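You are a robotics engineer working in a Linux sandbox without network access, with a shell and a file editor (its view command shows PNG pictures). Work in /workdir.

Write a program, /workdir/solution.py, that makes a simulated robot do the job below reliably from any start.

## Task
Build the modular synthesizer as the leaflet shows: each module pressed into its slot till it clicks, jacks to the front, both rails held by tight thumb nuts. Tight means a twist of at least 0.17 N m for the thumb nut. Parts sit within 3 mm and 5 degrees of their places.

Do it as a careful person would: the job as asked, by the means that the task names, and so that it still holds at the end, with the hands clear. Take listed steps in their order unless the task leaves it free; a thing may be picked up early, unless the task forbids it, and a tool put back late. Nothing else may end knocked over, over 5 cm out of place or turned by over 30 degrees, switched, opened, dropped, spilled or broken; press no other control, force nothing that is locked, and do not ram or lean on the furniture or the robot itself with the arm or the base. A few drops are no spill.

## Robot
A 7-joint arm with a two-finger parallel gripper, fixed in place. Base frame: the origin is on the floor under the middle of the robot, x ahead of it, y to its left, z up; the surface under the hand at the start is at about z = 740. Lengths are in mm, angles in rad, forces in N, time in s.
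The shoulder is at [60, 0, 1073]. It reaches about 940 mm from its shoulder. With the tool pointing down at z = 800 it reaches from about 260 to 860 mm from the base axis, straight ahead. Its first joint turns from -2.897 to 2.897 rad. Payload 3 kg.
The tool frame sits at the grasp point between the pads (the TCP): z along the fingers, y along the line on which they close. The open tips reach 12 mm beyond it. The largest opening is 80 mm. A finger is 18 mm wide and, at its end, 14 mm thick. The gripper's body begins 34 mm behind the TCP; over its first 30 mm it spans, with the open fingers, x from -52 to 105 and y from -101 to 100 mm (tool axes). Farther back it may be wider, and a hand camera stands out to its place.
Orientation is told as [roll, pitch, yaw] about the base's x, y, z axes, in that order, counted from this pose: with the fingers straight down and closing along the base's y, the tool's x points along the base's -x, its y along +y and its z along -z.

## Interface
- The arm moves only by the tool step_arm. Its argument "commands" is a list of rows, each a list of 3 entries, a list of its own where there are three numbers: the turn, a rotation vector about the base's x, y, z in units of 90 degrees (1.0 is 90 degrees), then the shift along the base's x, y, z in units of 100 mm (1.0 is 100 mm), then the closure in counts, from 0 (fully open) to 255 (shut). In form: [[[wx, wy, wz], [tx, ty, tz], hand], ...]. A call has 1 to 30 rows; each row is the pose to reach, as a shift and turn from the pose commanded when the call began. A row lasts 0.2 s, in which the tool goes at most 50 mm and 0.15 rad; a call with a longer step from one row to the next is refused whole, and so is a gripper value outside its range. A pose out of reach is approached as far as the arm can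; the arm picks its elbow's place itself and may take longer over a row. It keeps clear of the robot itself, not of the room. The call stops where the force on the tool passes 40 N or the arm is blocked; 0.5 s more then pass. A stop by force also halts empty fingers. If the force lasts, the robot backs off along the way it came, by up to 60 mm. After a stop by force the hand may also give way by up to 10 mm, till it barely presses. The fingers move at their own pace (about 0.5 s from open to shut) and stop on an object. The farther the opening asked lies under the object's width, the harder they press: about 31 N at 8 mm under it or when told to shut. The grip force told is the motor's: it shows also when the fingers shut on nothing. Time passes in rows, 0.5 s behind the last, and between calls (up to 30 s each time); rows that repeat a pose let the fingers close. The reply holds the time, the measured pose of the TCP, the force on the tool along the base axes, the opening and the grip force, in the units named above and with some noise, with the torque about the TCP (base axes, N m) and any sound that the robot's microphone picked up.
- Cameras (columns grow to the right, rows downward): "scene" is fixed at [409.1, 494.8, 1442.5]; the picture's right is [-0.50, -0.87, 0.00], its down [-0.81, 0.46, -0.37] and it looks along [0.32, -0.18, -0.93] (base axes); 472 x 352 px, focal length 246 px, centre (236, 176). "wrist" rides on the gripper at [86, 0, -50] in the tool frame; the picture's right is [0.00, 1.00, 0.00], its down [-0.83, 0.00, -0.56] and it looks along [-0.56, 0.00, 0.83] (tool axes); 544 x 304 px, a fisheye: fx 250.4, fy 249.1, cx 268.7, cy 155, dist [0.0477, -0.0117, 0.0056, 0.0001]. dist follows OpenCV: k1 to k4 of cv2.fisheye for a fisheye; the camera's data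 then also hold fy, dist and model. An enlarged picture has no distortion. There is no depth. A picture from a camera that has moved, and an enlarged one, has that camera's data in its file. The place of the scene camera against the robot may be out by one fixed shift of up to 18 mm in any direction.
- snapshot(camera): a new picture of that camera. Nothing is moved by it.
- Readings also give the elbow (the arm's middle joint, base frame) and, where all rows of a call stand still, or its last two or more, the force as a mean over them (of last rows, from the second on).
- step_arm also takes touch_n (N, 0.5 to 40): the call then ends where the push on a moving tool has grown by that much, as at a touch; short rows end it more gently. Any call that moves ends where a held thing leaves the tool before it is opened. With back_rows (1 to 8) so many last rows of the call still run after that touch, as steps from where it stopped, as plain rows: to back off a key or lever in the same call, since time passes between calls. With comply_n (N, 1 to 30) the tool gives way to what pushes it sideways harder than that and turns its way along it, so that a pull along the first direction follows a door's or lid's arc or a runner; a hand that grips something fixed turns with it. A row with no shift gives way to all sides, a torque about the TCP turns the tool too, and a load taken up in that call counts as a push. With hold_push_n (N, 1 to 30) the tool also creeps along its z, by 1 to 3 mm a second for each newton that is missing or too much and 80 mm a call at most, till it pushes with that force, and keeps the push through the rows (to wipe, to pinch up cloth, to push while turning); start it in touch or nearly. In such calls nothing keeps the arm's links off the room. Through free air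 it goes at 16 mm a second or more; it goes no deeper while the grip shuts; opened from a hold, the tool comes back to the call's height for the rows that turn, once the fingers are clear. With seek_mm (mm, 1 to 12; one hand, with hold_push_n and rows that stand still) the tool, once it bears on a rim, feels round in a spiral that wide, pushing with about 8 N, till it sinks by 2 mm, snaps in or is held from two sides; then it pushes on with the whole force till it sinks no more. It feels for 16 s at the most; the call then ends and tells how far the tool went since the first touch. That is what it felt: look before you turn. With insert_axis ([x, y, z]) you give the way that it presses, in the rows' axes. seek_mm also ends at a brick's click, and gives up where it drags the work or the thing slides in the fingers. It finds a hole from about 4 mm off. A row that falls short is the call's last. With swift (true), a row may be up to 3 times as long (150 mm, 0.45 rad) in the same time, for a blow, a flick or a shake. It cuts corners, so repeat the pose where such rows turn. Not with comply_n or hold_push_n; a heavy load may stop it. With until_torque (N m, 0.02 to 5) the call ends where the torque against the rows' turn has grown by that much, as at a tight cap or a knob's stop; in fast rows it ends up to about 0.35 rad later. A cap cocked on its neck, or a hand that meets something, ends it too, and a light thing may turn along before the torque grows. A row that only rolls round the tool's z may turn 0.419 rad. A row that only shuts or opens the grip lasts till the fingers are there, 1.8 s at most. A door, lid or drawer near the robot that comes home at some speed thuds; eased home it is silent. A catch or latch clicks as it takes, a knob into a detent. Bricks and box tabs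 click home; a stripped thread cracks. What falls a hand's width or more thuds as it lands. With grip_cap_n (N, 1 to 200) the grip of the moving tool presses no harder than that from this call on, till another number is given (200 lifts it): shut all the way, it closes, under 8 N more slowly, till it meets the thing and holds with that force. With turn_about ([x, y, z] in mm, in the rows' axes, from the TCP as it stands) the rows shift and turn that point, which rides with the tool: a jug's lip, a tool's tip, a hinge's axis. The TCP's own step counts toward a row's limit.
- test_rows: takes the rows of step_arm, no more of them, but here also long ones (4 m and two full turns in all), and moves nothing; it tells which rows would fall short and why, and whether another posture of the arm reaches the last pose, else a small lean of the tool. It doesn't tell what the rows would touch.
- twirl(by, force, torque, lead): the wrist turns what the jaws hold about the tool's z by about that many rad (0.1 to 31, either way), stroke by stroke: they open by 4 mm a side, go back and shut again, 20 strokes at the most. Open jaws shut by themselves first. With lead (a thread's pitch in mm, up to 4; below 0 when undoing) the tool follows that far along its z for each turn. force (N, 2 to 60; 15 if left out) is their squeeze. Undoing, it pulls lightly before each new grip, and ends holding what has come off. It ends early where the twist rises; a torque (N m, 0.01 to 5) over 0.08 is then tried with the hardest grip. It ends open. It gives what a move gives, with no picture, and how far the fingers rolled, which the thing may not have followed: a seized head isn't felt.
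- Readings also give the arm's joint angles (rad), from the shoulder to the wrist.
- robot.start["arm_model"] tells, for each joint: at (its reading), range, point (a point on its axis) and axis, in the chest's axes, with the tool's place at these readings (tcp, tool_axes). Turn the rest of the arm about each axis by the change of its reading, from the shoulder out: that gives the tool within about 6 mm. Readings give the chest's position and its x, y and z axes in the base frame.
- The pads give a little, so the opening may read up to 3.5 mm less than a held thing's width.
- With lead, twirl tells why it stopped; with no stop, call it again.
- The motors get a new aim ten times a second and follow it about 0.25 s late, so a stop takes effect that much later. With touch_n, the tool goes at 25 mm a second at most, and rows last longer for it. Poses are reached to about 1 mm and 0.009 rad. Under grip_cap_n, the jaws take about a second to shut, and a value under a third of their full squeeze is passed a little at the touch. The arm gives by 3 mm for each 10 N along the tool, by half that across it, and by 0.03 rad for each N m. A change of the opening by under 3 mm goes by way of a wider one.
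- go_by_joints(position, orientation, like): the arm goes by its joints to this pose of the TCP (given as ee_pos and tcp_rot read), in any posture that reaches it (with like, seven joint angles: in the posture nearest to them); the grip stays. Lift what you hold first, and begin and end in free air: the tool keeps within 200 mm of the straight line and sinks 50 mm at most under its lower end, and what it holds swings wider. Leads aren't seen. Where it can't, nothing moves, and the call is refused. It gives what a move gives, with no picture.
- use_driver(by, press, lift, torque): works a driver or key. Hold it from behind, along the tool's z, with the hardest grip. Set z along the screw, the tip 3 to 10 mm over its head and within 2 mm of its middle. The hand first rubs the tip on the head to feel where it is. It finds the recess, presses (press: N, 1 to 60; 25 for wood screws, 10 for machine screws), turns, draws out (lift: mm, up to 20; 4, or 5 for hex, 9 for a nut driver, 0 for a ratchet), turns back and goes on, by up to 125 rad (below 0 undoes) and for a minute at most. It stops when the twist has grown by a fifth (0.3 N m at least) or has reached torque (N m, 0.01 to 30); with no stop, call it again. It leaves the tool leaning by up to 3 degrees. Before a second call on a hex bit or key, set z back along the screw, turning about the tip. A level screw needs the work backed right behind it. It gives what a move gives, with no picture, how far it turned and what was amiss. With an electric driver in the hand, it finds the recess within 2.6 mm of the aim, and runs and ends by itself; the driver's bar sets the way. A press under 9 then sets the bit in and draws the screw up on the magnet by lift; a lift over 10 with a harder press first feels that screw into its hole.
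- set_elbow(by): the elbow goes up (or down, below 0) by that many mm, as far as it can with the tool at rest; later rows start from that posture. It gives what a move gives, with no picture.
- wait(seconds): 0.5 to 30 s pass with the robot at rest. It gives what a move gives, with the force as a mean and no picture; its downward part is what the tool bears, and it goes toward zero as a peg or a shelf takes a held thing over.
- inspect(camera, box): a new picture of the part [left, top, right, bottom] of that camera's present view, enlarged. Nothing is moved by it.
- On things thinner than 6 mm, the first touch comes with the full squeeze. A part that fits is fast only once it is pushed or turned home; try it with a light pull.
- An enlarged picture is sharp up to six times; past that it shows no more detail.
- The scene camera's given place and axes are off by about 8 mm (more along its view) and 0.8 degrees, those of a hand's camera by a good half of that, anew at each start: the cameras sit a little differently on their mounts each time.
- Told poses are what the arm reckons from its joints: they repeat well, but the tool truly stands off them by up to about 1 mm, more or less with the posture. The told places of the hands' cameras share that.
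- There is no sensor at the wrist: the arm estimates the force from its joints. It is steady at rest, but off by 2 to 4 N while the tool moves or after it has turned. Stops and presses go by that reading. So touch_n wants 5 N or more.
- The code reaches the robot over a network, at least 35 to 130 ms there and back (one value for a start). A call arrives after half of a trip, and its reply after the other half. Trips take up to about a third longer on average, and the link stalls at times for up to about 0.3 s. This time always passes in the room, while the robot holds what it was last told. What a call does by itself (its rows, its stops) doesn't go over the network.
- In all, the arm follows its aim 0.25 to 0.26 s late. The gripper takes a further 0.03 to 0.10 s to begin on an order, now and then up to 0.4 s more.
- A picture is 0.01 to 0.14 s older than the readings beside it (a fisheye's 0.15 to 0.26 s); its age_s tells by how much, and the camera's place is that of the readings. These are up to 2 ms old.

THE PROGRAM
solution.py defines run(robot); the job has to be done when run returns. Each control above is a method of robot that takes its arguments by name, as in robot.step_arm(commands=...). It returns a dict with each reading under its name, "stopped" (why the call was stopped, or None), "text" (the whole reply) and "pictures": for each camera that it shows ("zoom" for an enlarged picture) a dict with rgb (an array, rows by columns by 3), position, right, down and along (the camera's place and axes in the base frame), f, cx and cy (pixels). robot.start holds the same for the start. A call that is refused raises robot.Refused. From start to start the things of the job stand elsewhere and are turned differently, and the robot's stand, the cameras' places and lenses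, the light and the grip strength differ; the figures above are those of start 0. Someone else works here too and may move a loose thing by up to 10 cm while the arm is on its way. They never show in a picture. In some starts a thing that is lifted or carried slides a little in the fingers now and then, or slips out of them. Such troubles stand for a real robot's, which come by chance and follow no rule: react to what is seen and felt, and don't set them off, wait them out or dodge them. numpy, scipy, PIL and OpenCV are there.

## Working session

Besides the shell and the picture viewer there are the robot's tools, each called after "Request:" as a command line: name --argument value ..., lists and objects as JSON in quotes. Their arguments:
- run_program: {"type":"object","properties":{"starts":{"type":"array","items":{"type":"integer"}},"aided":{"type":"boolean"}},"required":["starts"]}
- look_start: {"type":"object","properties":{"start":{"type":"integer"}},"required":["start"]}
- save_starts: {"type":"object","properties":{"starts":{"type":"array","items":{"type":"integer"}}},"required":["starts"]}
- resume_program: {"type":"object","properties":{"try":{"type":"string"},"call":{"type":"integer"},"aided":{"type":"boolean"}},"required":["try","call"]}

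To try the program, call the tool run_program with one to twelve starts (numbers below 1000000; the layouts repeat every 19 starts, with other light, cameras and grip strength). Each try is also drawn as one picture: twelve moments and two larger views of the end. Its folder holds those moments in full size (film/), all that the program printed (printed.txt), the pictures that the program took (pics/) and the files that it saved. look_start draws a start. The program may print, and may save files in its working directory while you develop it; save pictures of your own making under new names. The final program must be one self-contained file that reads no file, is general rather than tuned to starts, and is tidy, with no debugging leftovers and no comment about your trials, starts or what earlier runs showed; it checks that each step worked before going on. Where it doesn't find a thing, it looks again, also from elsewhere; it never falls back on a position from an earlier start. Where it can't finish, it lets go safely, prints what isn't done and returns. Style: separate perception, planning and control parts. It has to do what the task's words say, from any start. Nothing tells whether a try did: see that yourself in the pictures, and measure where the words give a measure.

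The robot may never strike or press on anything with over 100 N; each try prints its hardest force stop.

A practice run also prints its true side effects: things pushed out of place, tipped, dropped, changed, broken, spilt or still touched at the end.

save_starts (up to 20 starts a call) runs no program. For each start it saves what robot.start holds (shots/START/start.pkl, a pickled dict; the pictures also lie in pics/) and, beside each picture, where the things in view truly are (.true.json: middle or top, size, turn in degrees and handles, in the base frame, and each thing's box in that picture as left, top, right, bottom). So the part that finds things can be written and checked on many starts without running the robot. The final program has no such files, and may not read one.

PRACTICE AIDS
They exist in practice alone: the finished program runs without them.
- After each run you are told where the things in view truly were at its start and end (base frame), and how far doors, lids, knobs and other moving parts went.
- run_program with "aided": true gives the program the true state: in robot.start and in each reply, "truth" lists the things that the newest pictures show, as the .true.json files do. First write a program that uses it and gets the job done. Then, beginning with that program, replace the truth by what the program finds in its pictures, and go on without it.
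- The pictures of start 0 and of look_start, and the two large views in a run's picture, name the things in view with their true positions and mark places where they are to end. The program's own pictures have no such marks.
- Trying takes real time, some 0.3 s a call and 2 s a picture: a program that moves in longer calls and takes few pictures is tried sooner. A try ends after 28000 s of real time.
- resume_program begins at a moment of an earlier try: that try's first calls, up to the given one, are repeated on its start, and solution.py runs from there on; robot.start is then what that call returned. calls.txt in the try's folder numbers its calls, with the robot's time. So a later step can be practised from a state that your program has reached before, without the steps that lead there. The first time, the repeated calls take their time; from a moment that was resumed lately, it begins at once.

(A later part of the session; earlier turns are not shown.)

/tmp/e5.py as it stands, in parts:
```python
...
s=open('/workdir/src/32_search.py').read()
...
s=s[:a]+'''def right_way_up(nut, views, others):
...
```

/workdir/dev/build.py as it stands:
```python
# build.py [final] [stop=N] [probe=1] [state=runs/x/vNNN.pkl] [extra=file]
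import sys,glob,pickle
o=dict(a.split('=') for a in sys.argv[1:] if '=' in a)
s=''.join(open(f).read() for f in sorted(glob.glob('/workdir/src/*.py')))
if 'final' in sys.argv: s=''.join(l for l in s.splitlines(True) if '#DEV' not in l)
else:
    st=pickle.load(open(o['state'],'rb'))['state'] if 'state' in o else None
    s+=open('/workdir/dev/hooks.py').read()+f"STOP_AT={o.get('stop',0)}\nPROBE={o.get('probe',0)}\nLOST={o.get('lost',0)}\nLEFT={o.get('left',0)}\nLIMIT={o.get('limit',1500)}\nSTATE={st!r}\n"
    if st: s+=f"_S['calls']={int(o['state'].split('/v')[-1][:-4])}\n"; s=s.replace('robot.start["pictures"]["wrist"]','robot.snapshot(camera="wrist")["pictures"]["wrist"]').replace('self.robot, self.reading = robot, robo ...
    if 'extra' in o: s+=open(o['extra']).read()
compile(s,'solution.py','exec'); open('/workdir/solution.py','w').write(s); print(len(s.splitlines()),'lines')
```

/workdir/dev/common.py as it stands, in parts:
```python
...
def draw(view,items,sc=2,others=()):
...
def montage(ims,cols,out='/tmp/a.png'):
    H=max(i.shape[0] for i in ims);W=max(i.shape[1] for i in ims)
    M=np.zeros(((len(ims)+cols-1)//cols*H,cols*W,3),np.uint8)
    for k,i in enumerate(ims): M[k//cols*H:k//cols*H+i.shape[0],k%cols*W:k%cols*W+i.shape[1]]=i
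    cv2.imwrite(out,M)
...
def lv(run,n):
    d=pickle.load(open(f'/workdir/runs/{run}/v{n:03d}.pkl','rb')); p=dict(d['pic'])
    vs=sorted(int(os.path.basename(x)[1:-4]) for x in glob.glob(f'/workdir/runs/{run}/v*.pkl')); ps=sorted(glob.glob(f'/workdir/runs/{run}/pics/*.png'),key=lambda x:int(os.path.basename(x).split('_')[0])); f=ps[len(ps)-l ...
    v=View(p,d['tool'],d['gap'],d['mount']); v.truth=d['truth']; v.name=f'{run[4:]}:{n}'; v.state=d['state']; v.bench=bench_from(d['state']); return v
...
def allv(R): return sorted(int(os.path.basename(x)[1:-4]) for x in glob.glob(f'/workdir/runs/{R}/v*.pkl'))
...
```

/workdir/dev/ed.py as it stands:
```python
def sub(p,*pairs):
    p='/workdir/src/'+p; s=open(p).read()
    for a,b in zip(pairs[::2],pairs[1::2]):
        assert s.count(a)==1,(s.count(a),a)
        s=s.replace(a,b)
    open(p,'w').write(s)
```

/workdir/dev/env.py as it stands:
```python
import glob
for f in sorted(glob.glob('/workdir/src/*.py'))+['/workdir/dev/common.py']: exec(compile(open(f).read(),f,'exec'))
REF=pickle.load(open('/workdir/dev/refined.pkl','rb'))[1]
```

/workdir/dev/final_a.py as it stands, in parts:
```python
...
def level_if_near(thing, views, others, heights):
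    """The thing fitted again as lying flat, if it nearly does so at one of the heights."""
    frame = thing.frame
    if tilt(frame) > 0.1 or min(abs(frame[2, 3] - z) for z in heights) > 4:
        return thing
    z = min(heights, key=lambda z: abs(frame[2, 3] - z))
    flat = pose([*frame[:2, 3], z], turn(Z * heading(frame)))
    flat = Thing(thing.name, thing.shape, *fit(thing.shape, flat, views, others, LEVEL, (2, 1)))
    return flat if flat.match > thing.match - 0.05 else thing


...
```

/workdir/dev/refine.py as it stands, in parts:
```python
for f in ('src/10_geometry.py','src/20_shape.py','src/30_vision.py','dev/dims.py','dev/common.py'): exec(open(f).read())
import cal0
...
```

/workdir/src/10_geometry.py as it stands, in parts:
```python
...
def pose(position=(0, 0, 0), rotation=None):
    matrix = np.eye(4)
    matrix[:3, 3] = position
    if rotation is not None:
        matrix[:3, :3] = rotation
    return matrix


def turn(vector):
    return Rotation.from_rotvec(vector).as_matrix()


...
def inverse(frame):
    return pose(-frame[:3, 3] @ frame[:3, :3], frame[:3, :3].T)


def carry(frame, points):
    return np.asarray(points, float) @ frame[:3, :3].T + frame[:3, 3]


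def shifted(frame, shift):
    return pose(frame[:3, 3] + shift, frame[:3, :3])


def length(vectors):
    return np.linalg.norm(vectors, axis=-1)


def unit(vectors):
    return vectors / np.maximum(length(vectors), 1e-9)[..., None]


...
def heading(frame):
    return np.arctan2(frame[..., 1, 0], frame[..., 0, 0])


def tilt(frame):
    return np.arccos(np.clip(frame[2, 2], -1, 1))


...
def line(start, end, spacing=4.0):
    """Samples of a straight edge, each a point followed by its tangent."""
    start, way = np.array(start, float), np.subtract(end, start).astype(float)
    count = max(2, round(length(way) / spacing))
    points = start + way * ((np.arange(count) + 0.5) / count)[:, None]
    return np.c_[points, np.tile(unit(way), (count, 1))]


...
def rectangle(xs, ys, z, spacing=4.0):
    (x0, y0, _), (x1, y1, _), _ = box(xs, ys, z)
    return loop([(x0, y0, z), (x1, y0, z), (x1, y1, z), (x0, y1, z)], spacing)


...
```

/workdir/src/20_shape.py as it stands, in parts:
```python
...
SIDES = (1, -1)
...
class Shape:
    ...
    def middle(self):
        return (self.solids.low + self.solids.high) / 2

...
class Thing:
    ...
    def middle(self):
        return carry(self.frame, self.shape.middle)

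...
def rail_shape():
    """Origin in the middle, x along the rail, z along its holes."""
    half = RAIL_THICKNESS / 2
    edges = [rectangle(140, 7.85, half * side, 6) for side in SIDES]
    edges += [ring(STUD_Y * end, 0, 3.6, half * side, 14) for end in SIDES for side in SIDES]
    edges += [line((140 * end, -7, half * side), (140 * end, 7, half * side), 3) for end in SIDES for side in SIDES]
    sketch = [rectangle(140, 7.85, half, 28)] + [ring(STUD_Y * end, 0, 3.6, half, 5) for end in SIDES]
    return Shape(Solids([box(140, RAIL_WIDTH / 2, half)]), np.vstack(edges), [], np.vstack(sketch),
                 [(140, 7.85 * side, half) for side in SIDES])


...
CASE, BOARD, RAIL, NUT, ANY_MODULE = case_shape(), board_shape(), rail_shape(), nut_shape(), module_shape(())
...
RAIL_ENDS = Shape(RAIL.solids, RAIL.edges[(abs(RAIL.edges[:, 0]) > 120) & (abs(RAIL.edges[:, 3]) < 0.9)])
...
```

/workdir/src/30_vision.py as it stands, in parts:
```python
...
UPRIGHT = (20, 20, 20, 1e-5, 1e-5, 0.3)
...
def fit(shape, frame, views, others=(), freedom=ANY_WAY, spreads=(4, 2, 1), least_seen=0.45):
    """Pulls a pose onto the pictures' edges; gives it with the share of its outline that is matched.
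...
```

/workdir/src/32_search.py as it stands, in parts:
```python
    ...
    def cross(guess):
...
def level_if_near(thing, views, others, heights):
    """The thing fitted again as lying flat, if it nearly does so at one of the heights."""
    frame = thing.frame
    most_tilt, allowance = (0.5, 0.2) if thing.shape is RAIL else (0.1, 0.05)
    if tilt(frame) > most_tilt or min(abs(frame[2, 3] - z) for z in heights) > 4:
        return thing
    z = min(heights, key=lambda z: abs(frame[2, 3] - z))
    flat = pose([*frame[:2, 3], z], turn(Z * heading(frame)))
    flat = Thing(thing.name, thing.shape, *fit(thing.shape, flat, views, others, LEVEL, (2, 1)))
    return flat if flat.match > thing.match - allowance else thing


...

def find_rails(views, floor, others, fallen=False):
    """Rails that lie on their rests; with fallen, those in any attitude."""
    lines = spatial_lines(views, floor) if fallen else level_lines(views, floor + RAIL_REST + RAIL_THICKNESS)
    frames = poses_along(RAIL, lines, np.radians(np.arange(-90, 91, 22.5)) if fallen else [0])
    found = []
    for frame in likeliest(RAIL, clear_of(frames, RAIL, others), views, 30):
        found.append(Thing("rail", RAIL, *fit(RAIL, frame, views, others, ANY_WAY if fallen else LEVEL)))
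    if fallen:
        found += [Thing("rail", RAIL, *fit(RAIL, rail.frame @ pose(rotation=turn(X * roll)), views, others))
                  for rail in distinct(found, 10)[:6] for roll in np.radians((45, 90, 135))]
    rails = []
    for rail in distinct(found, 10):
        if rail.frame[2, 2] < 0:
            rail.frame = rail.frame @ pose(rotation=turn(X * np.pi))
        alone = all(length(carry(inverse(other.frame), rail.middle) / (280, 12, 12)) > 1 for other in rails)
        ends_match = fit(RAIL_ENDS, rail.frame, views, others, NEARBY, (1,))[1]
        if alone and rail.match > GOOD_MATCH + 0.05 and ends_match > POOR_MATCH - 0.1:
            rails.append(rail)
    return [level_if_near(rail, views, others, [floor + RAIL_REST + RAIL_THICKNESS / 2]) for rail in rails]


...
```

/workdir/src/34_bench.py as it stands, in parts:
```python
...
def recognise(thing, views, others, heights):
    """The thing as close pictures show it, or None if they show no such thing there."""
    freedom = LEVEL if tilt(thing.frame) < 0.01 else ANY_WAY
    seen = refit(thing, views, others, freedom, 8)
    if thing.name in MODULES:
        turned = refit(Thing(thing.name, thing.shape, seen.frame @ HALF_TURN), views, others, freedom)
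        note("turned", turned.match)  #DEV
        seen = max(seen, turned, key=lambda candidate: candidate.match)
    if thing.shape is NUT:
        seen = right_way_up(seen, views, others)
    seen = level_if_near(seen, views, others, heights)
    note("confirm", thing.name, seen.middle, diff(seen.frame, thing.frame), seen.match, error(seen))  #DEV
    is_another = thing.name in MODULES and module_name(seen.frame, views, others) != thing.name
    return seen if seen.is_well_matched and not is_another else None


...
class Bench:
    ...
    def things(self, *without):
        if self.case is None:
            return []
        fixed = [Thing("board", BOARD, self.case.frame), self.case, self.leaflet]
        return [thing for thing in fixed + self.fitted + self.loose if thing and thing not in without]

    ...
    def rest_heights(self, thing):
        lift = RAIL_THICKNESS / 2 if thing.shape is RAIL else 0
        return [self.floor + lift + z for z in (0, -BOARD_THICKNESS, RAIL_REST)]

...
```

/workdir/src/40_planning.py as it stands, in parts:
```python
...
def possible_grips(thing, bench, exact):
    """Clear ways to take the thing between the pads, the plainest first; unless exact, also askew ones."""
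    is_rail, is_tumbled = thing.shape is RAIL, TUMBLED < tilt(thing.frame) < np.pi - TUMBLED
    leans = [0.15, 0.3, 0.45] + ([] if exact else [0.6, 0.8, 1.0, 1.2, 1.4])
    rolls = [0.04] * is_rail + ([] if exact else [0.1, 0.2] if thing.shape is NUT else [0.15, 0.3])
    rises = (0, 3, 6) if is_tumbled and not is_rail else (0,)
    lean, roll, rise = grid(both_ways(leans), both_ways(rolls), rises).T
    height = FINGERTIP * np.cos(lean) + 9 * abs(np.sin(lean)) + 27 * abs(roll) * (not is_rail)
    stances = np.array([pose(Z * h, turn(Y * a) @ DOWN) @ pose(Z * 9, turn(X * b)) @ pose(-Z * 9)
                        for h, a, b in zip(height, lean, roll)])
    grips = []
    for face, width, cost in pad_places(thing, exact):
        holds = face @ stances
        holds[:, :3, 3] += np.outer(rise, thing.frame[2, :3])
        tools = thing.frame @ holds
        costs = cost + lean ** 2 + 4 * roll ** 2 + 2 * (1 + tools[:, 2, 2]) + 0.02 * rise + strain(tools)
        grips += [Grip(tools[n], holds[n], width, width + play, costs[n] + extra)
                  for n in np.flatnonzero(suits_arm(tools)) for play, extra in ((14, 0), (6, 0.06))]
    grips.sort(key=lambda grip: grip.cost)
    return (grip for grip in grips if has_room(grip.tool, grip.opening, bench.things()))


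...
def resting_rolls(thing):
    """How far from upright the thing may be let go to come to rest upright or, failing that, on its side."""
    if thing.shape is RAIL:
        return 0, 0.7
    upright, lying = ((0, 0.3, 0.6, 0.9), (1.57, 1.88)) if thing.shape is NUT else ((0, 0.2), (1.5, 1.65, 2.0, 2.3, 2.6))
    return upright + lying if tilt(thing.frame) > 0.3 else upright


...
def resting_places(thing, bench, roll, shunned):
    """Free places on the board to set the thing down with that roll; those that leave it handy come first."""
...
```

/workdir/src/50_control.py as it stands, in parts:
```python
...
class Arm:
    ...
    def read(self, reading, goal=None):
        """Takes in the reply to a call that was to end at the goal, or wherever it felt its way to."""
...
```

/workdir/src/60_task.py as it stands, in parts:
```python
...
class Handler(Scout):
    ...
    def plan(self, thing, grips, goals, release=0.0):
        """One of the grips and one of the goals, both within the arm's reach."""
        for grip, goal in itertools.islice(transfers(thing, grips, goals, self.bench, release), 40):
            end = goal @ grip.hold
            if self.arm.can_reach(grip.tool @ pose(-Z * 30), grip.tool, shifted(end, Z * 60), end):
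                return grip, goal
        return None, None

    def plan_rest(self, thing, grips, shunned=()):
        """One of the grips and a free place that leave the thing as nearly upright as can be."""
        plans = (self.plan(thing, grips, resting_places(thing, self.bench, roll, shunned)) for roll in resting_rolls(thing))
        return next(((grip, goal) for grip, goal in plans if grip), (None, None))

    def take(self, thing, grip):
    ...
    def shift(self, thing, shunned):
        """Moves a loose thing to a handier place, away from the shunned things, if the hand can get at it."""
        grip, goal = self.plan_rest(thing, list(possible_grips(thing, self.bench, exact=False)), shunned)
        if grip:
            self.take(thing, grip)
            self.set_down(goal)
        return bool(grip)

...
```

```bash
cd /workdir && cat > /tmp/e.py <<'E'
exec(open('/workdir/dev/ed.py').read())
sub('60_task.py',
'''        plans = (self.plan(thing, grips, resting_places(thing, self.bench, roll, shunned)) for roll in resting_rolls(thing))
        return next(((grip, goal) for grip, goal in plans if grip), (None, None))
''','''        rolls = resting_rolls(thing)
        for roll, choice in zip(rolls, itertools.tee(grips, len(rolls))):
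            grip, goal = self.plan(thing, choice, resting_places(thing, self.bench, roll, shunned))
            if grip:
                return grip, goal
        return None, None
''',
'list(possible_grips(thing, self.bench, exact=False))','possible_grips(thing, self.bench, exact=False)')
E
python3 /tmp/e.py; cat runs/038_start1003/printed.txt; grep -n "=====\|DROP\|found rail\|confirm rail" runs/038_start1003/log.txt | cut -c1-170 | sed -n '10,40p'; ls runs/038_start1003/v3[3-9]* runs/038_start1003/v40*
```

```text
DROP delay call 150 row 11 -> [ -18. -163.   40.] yaw -88.0 tilt 9
delay module: dropped
DROP rail call 245 row 11 -> [53. -0. 62.] yaw -90.0 tilt 90
back rail: dropped
DROP rail call 332 row 9 -> [-98.   1.   5.] yaw -90.0 tilt 0
front rail: dropped
front rail: the hand cannot get at the rail
front rail: the hand cannot get at the rail
front rail: the hand cannot get at the rail
Not done: front rail, back left nut, front left nut, back right nut, front right nut, final check
171:152 t192 ===== delay module
215:194 t241 ===== output module
250:232 t286 ===== back rail
252:235 t288 confirm rail [556.33 110.42 766.24] [-0.21  0.06  1.2   0.    0.    0.02] 0.91 | err [0.33 0.42 0.24] yaw -90.0 tilt 0
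263:245 t302 DROP rail call 245 row 11 -> [53. -0. 62.] yaw -90.0 tilt 90
267:247 t305 ===== back rail
273:262 t321 found rail [737.58 108.41 813.2 ] 1.44 0.76 True
277:271 t344 confirm rail [738.05 102.59 816.61] [  0.47  -5.82   3.41  -0.47 -12.35  -0.06] 0.68 | err [ 2.05 -7.41  1.61] yaw -90.0 tilt 90
293:287 t369 found rail [554.52 118.55 765.5 ] 0.0 0.9 True
297:296 t377 confirm rail [554.33 118.21 764.73] [-0.19 -0.34 -0.77  0.   -0.    0.12] 0.8 | err [ 0.33  0.21 -1.27] yaw -90.0 tilt 0
318:319 t407 ===== front rail
320:322 t413 confirm rail [508.24 110.09 765.37] [-0.05 -0.31  0.27 -0.   -0.   -0.04] 0.91 | err [ 0.24  0.09 -0.63] yaw -90.0 tilt 0
331:332 t427 DROP rail call 332 row 9 -> [-98.   1.   5.] yaw -90.0 tilt 0
335:334 t430 ===== front rail
338:338 t436 found rail [585.37 107.98 765.37] 0.0 0.76 True
342:347 t444 confirm rail [583.01 110.96 763.35] [-2.36  2.98 -2.02 -0.    0.   -0.1 ] 0.54 | err [-1.99 -0.04  5.35] yaw -90.0 tilt 0
344:347 t444 found rail [583.04 110.96 763.28] 0.0 0.54 True
349:356 t456 confirm rail [585.3  110.91 756.51] [ 2.27 -0.05 -6.77  0.   -0.   -0.01] 0.77 | err [ 0.3  -0.09 -1.49] yaw -90.0 tilt 0
353:357 t459 ===== front rail
359:369 t474 found rail [584.66 107.83 765.13] 0.0 0.76 True
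363:378 t482 confirm rail [583.96 111.31 761.66] [-0.7   3.48 -3.47 -0.    0.   -0.11] 0.59 | err [-1.04  0.31  3.66] yaw -90.0 tilt 0
365:378 t482 found rail [583.96 111.31 761.67] 0.0 0.59 True
370:387 t494 confirm rail [585.49 111.07 756.8 ] [ 1.54 -0.24 -4.86  0.   -0.   -0.05] 0.67 | err [ 0.49  0.07 -1.2 ] yaw -90.0 tilt 0
374:388 t498 ===== front rail
376:391 t500 found rail [584.78 107.93 764.59] 0.0 0.76 True
380:400 t509 confirm rail [584.24 111.27 761.8 ] [-0.53  3.34 -2.79 -0.    0.    0.24] 0.59 | err [-0.76  0.27  3.8 ] yaw -90.0 tilt 0
runs/038_start1003/v332.pkl
runs/038_start1003/v338.pkl
runs/038_start1003/v341.pkl
runs/038_start1003/v344.pkl
runs/038_start1003/v347.pkl
runs/038_start1003/v350.pkl
runs/038_start1003/v353.pkl
runs/038_start1003/v356.pkl
runs/038_start1003/v360.pkl
runs/038_start1003/v363.pkl
runs/038_start1003/v366.pkl
runs/038_start1003/v369.pkl
runs/038_start1003/v372.pkl
runs/038_start1003/v375.pkl
runs/038_start1003/v378.pkl
runs/038_start1003/v381.pkl
runs/038_start1003/v384.pkl
runs/038_start1003/v387.pkl
runs/038_start1003/v391.pkl
runs/038_start1003/v394.pkl
runs/038_start1003/v397.pkl
runs/038_start1003/v400.pkl
```

```bash
cd /workdir && cat > dev/t_rail.py <<'E'
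exec(open('/workdir/dev/env.py').read())
VERBOSE=False
import re
cases=[]
for R in sorted(glob.glob('runs/029*')+glob.glob('runs/038*')):
    R=R[5:]; vs=allv(R); seen=[]
    for l in open(f'runs/{R}/log.txt'):
        if 'confirm rail' in l:
            n=int(l.split()[0])
            k=max(i for i,v in enumerate(vs) if v<=n)
            V=[lv(R,v) for v in vs[k-2:k+1]]
            m=np.array(l.split('[')[1].split(']')[0].split(),float)
            tr=min([t for t in V[-1].truth if 'rail' in t['name']],key=lambda t:length(m-t['centre']))
            b=V[-1].bench; loc=carry(inverse(b.case.frame),tr['centre'])
            if abs(loc[2]-12)<2 and tr['tilt']==0: continue
            if sum(length(s-tr['centre'])<2 for s in seen)>1: continue
            seen.append(np.array(tr['centre']))
            th=min([t for t in b.loose if t.name=='rail'],key=lambda t:length(t.middle-m))
            t0=time.time(); s=recognise(th,V,b.things(th),b.rest_heights(th))
            print(R,vs[k-2:k+1],loc.round(),tr['tilt'],'| start',th.middle-tr['centre'],round(np.degrees(tilt(th.frame))),'| now',s and (s.middle-tr['centre'],round(np.degrees(tilt(s.frame))),round(s.match,2)),'%.1fs'%(time.time()-t0))
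E
python3 dev/t_rail.py
```

```text
029_start100 [368, 371, 374] [47. -2. 61.] 29 | start [ 0.42  0.34 -1.36] 24 | now (array([ 0.52,  0.8 , -1.67]), 24, np.float64(0.66)) 0.5s
029_start100 [440, 443, 446] [67. -0. 58.] 0 | start [ 0.69  0.6  -2.09] 4 | now (array([ 0.32,  0.93, -1.6 ]), 6, np.float64(0.81)) 0.4s
029_start100 [473, 476, 479] [66. -1. 58.] 0 | start [ 0.48  0.94 -2.  ] 4 | now (array([ 1.04,  1.22, -1.78]), 12, np.float64(0.8)) 0.5s
038_start1002 [737, 740, 743] [-26.   1.  61.] 90 | start [ 0.2   0.37 -0.03] 84 | now (array([ 2.3 , -0.24, -1.39]), 71, np.float64(0.7)) 0.6s
038_start1002 [759, 762, 765] [-26.   1.  61.] 90 | start [ 0.42 -1.03 -1.44] 85 | now (array([ 2.28,  1.86, -1.25]), 71, np.float64(0.71)) 0.5s
038_start1003 [265, 268, 271] [53. -0. 62.] 90 | start [ 1.58 -1.59 -1.8 ] 82 | now (array([ 2.05, -7.4 ,  1.62]), 70, np.float64(0.68)) 0.4s
038_start1003 [341, 344, 347] [-98.   1.   5.] 0 | start [ 0.37 -3.02  7.37] 0 | now (array([-1.99, -0.04,  5.36]), 0, np.float64(0.54)) 0.6s
038_start1003 [350, 353, 356] [-99.   1.   6.] 0 | start [-1.96 -0.04  5.28] 0 | now (array([ 0.3 , -0.09, -1.49]), 0, np.float64(0.77)) 0.7s
```

```bash
cd /workdir && cat > /tmp/b.py <<'E'
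exec(open('/workdir/dev/env.py').read())
VERBOSE=False
ims=[]
for R,ns in (('029_start100',[368, 371, 374]),('029_start100',[473, 476, 479]),('038_start1002',[737, 740, 743]),('038_start1003',[265, 268, 271]),('038_start1003',[341, 344, 347])):
    V=[lv(R,n) for n in ns]; b=V[-1].bench
    th=max([t for t in b.loose if t.name=='rail'],key=lambda t:t.middle[0]); oth=b.things(th)
    tr=min([t for t in V[-1].truth if 'rail' in t['name']],key=lambda t:length(th.middle-t['centre']))
    print(R,tr['tilt'])
    res=[fit(RAIL,shifted(th.frame@pose(rotation=turn(X*r)),Z*dz),V,oth) for r in np.radians((0,45,90,135)) for dz in (0,-7,7)]
    for f,m in sorted(res,key=lambda r:-r[1])[:6]: print('  ',f[:3,3]-tr['centre'],round(np.degrees(tilt(f))),round(m,2),round(fit(RAIL_ENDS,f,V,oth,(.01,)*6,(1,))[1],2))
    T=pose(tr['centre'],turn(Z*heading(th.frame))@turn(X*np.radians(tr['tilt'])))
    f,m=fit(RAIL,T,V,oth,(2,2,2,.001,.001,.01),(2,1)); print('  true',f[:3,3]-tr['centre'],m,round(fit(RAIL_ENDS,f,V,oth,(.01,)*6,(1,))[1],2))
    if tr['tilt']==90: ims+=[draw(v,[(RAIL,f)],2,oth) for v in V[:2]]
montage(ims,2)
E
python3 /tmp/b.py
```

```text
029_start100 29
   [ 0.53  0.82 -1.67] 24 0.67 0.51
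   [ 0.53  0.76 -1.67] 24 0.66 0.49
   [ 0.52  0.8  -1.67] 24 0.66 0.5
   [2.95 0.93 3.2 ] 112 0.53 0.3
   [ 1.26  0.01 -4.02] 17 0.53 0.12
   [ 1.35 -0.12 -4.3 ] 17 0.52 0.1
  true [0.27 0.81 0.19] 0.4858637576558368 0.14
029_start100 0
   [ 1.03  1.19 -1.7 ] 13 0.8 0.62
   [ 1.04  1.19 -1.73] 13 0.8 0.62
   [ 1.07  1.22 -1.77] 12 0.8 0.62
   [ 1.09  1.22 -1.7 ] 13 0.8 0.62
   [ 1.04  1.22 -1.78] 12 0.8 0.62
   [ 1.09  1.22 -1.76] 13 0.79 0.62
  true [ 0.11  0.89 -1.44] 0.6580450459902755 0.68
038_start1002 90
   [ 1.78  1.33 -1.84] 76 0.72 0.61
   [ 2.3  -0.24 -1.39] 71 0.7 0.64
   [ 2.27  0.3  -1.34] 72 0.7 0.64
   [ 2.38 -0.19 -1.55] 71 0.7 0.64
   [-2.12 -0.9   1.39] 40 0.4 0.13
   [-2.08 -0.96  1.28] 40 0.4 0.13
  true [ 0.05 -0.56 -2.24] 0.6169313517205209 0.3
038_start1003 90
   [ 2.1  -6.37  1.44] 70 0.69 0.55
   [ 2.05 -7.4   1.62] 70 0.68 0.53
   [ 2.03 -7.43  1.66] 70 0.68 0.53
   [ 2.11 -7.32  1.41] 70 0.68 0.55
   [ 1.5   0.72 -1.4 ] 27 0.46 0.12
   [ 2.05  0.   13.8 ] 72 0.43 0.09
  true [-0.14 -0.14 -0.25] 0.5854436291137974 0.32
038_start1003 0
   [ 0.71  0.94 -1.79] 2 0.82 0.65
   [ 1.45  0.7  -1.81] 12 0.81 0.61
   [ 1.45  0.69 -1.8 ] 12 0.81 0.61
   [ 1.48  0.4  -1.77] 12 0.8 0.6
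   [ 1.52 -0.07 -1.66] 166 0.79 0.6
   [ 1.53  0.12 -1.67] 166 0.79 0.6
  true [ 0.51  0.5  -1.44] 0.813850029607455 0.66
```

View /tmp/a.png

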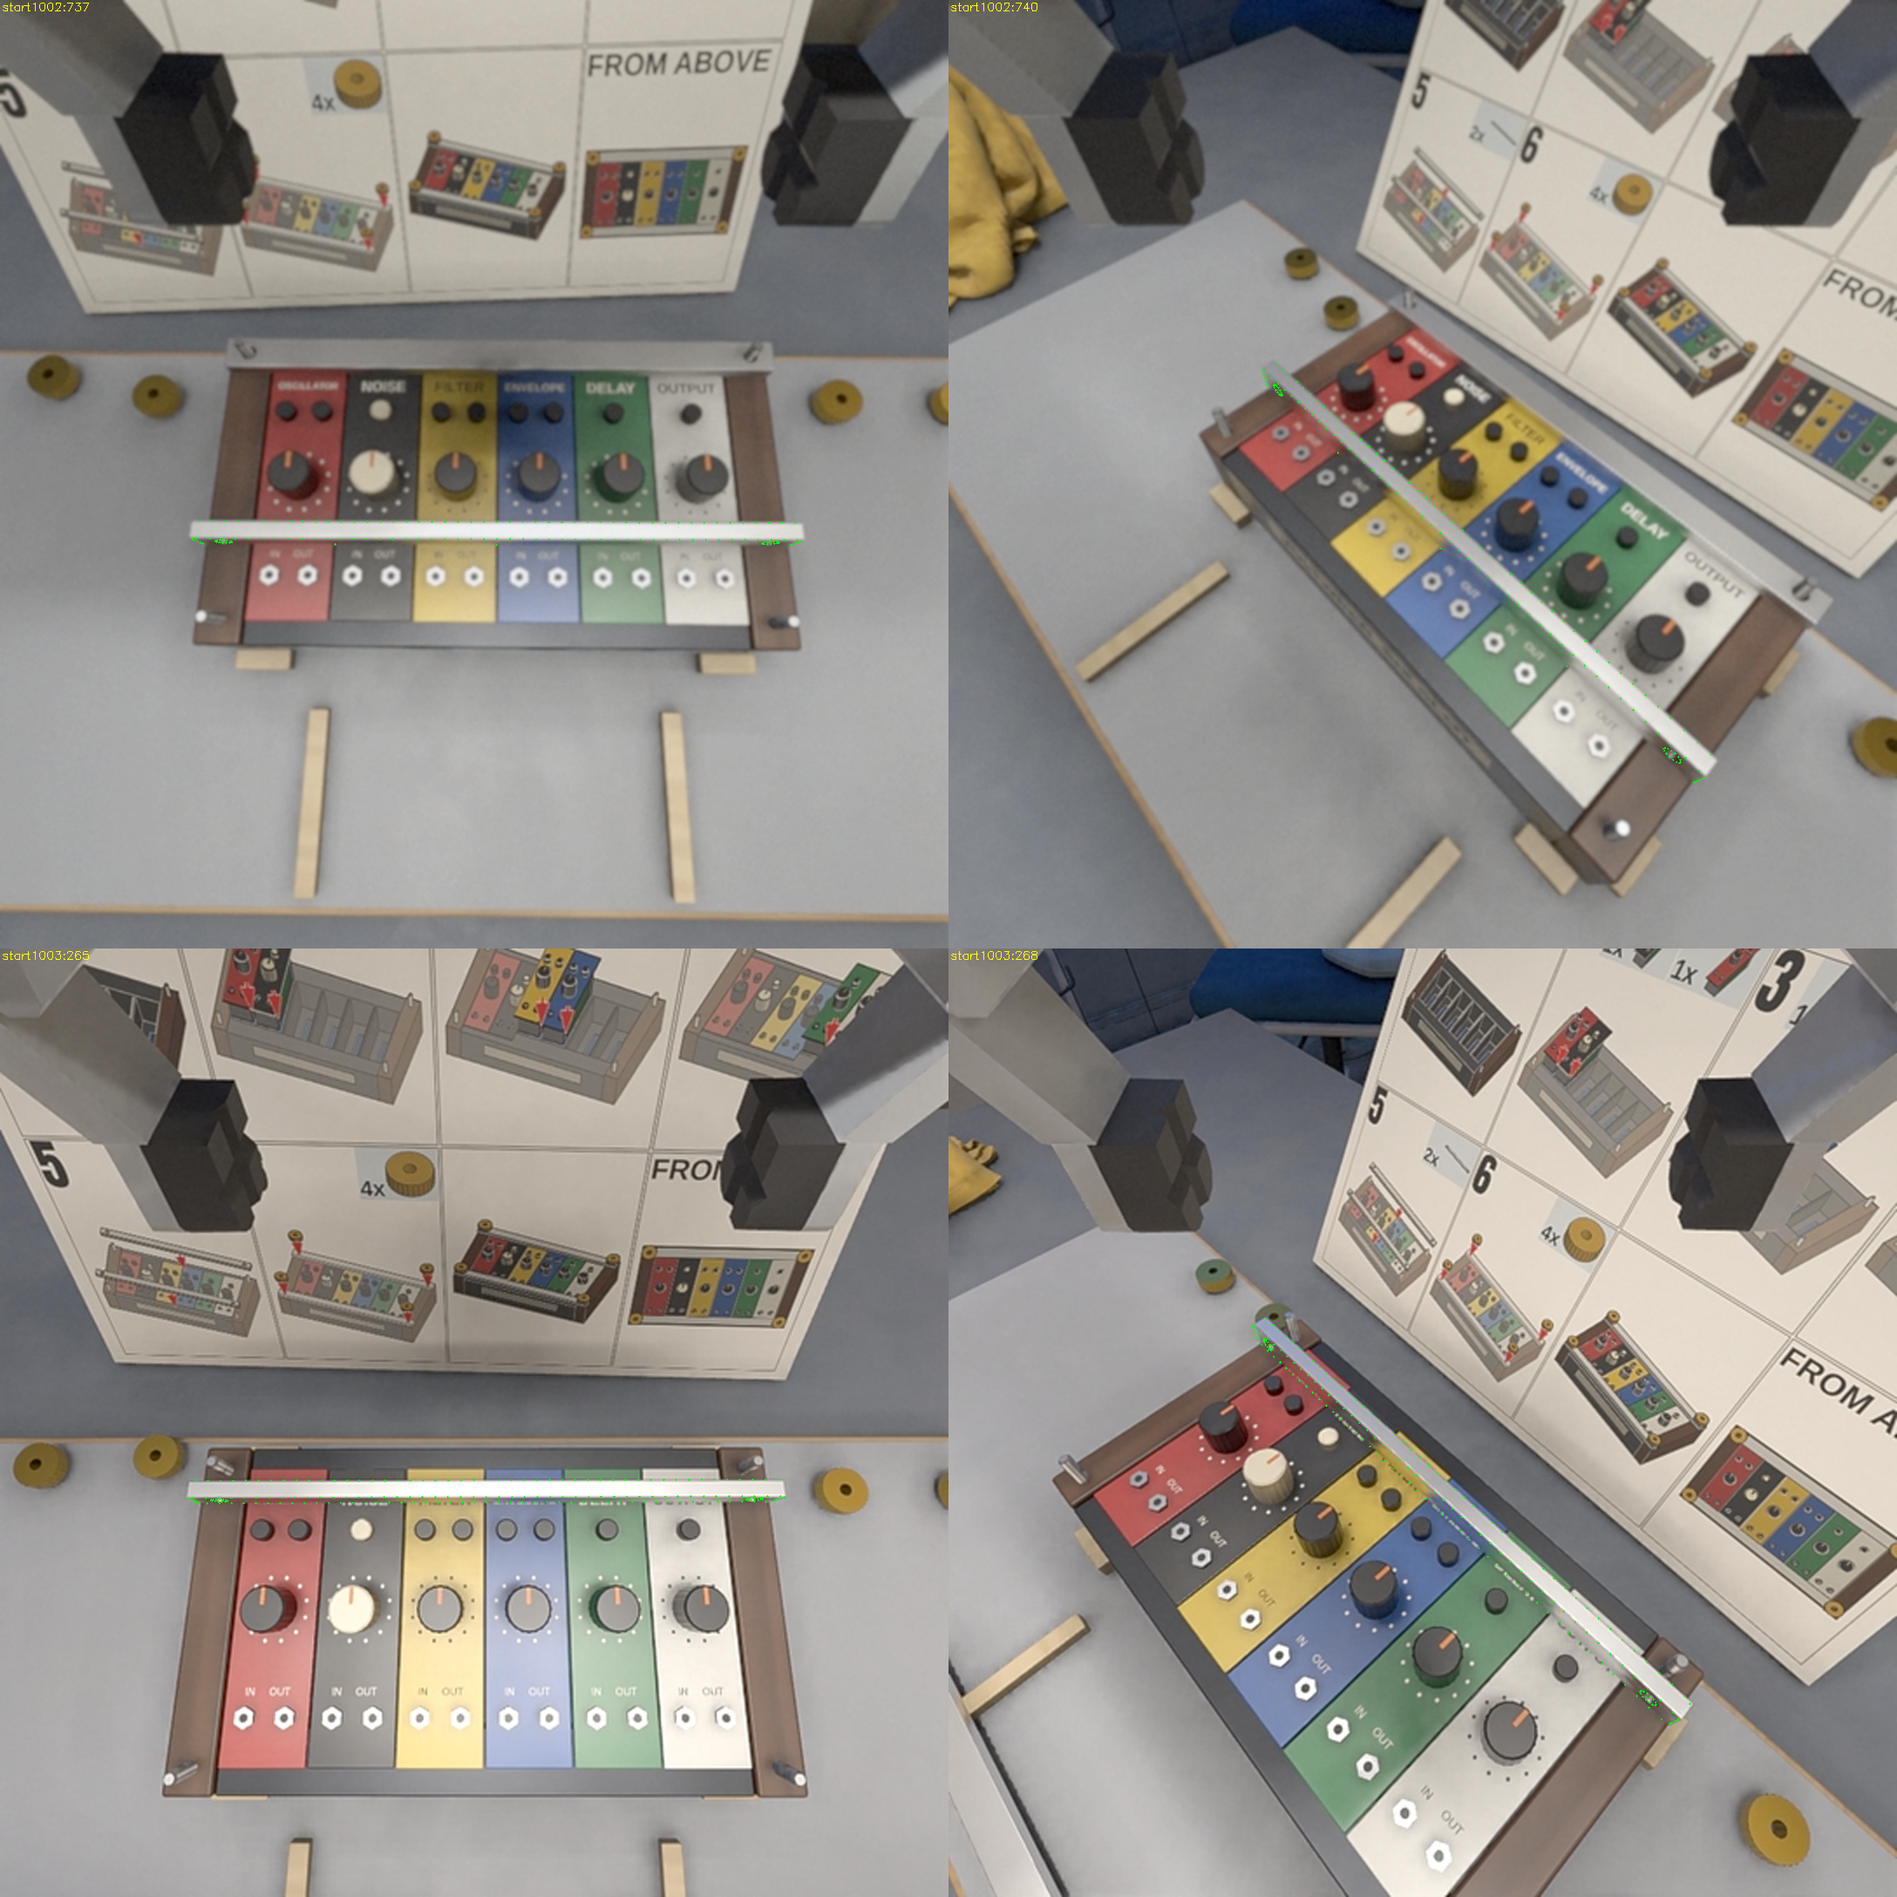

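```bash
cd /workdir && cat > /tmp/e.py <<'E'
exec(open('/workdir/dev/ed.py').read())
sub('32_search.py',
'''    most_tilt, allowance = (0.5, 0.2) if thing.shape is RAIL else (0.1, 0.05)
    if tilt(frame) > most_tilt or''','''    if tilt(frame) > 0.1 or''',
'thing.match - allowance','thing.match - 0.05',
'''def find_rails(''','''def squared(rail, views, others):
    """The rail fitted as lying flat or on edge, if it may do so; its mirroring sides tell little of its roll."""
    along = rail.frame[:3, 0]
    across = unit(np.cross(Z, along))
    flat = np.c_[along, across, np.cross(along, across)]
    fits = [fit(RAIL, pose(rail.middle + Z * rise, flat @ turn(X * roll)), views, others, UPRIGHT)
            for roll in (0, np.pi / 2) for rise in (0, -7, 7)]
    frame, match = max(fits, key=lambda result: result[1])
    return Thing("rail", RAIL, frame, match) if match > rail.match - 0.17 else rail


def find_rails(''',
'''            rails.append(rail)
''','''            rails.append(squared(rail, views, others) if fallen else rail)
''')
sub('34_bench.py',
'''    seen = level_if_near(seen,''','''    if thing.shape is RAIL and len(views) > 1:
        seen = squared(seen, views, others)
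    seen = level_if_near(seen,''')
sub('20_shape.py',
'''    sketch = [rectangle(140, 7.85, half, 28)]''','''    edges += [line((140 * end, 7.85 * side, -3), (140 * end, 7.85 * side, 3), 2) for end in SIDES for side in SIDES]
    sketch = [rectangle(140, 7.85, half, 28)]''')
E
python3 /tmp/e.py; python3 dev/t_rail.py
```

```text
029_start100 [368, 371, 374] [47. -2. 61.] 29 | start [ 0.42  0.34 -1.36] 24 | now (array([ 0.5 ,  0.68, -1.6 ]), 24, np.float64(0.66)) 0.8s
029_start100 [440, 443, 446] [67. -0. 58.] 0 | start [ 0.69  0.6  -2.09] 4 | now (array([ 0.03,  0.95, -1.81]), 0, np.float64(0.66)) 0.9s
029_start100 [473, 476, 479] [66. -1. 58.] 0 | start [ 0.48  0.94 -2.  ] 4 | now (array([ 0.26,  1.24, -1.9 ]), 1, np.float64(0.68)) 0.8s
038_start1002 [737, 740, 743] [-26.   1.  61.] 90 | start [ 0.2   0.37 -0.03] 84 | now (array([ 0.12, -0.45, -2.54]), 90, np.float64(0.62)) 0.8s
038_start1002 [759, 762, 765] [-26.   1.  61.] 90 | start [ 0.42 -1.03 -1.44] 85 | now (array([-0.05, -0.44, -2.43]), 90, np.float64(0.62)) 0.8s
038_start1003 [265, 268, 271] [53. -0. 62.] 90 | start [ 1.58 -1.59 -1.8 ] 82 | now (array([-0.09,  0.27, -0.49]), 90, np.float64(0.6)) 0.7s
038_start1003 [341, 344, 347] [-98.   1.   5.] 0 | start [ 0.37 -3.02  7.37] 0 | now (array([ 0.5 ,  0.53, -1.39]), 0, np.float64(0.79)) 0.8s
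038_start1003 [350, 353, 356] [-99.   1.   6.] 0 | start [-1.96 -0.04  5.28] 0 | now (array([ 0.33, -0.12, -1.53]), 0, np.float64(0.75)) 0.8s
```

```bash
cd /workdir && cat > /tmp/e.py <<'E'
exec(open('/workdir/dev/ed.py').read())
sub('40_planning.py','rises = (0, 3, 6) if is_tumbled and not is_rail else (0,)','rises = (0, 2) if is_rail else (0, 3, 6) if is_tumbled else (0,)')
E
python3 /tmp/e.py; python3 dev/build.py state=runs/038_start1003/v338.pkl lost=1 stop=5
```

```text
1953 lines
```

Request:
resume_program --try "038_start1003" --call 338 --aided true

```text
start 1003: the program ran to its end; ended at 564 s after 94 calls; force stops 1, the hardest at 40 N; side effects: none; picture: runs/041_start1003/film.png
truly, at the start (base frame, mm): clamp rail middle [556.0, 110.0, 766.0], turned -90.0 degrees; clamp rail middle [508.0, 110.0, 766.0], turned -90.0 degrees; oscillator module middle [630.0, -155.0, 786.0], turned -90.0 degrees; noise module middle [630.0, 440.0, 786.0], turned -90.0 degrees; filter module middle [630.0, 375.0, 786.0], turned -90.0 degrees; envelope module middle [630.0, 310.0, 786.0], turned -90.0 degrees; delay module middle [630.0, -220.0, 786.0], turned -90.0 degrees; output module middle [630.0, -90.0, 786.0], turned -90.0 degrees; thumb nut middle [760.0, 364.0, 760.0], turned -29.0 degrees; thumb nut middle [765.0, 297.0, 760.0], turned -55.0 degrees; thumb nut middle [745.0, -160.0, 760.0], turned -90.0 degrees; yellow t-shirt middle [600.0, 644.0, 775.0], its own corners (two of the hem, then the upper outer ends) [[595.0, 563.0, 742.0], [577.0, 639.0, 741.0], [698.0, 660.0, 741.0], [527.0, 583.0, 743.0]], the middle of its top edge [652.0, 736.0, 742.0], 17% lying open
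truly, at the end (base frame, mm): clamp rail middle [749.0, 109.0, 811.0], turned -90.0 degrees; clamp rail middle [616.0, 111.0, 811.0], turned -90.0 degrees; oscillator module middle [682.0, 208.0, 794.0], turned -90.0 degrees; noise module middle [682.0, 169.0, 794.0], turned -90.0 degrees; filter module middle [682.0, 130.0, 794.0], turned -90.0 degrees; envelope module middle [682.0, 91.0, 794.0], turned -90.0 degrees; delay module middle [682.0, 52.0, 794.0], turned -90.0 degrees; output module middle [682.0, 13.0, 794.0], turned -90.0 degrees; thumb nut middle [760.0, 364.0, 760.0], turned -29.0 degrees; thumb nut middle [765.0, 297.0, 760.0], turned -55.0 degrees; thumb nut middle [745.0, -90.0, 760.0], turned -90.0 degrees; thumb nut middle [745.0, -160.0, 760.0], turned -90.0 degrees; module case middle [682.0, 110.0, 790.0], turned -90.0 degrees; grey kit board middle [630.0, 110.0, 753.0], turned -90.0 degrees; synthesizer leaflet middle [920.0, 131.0, 873.0], turned -92.0 degrees
front rail: the arm was stopped in row 5: the force on the tool passed its limit at 40 N (the readings are from after the stop); the commanded pose is now the measured one
The synthesizer is built.
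```

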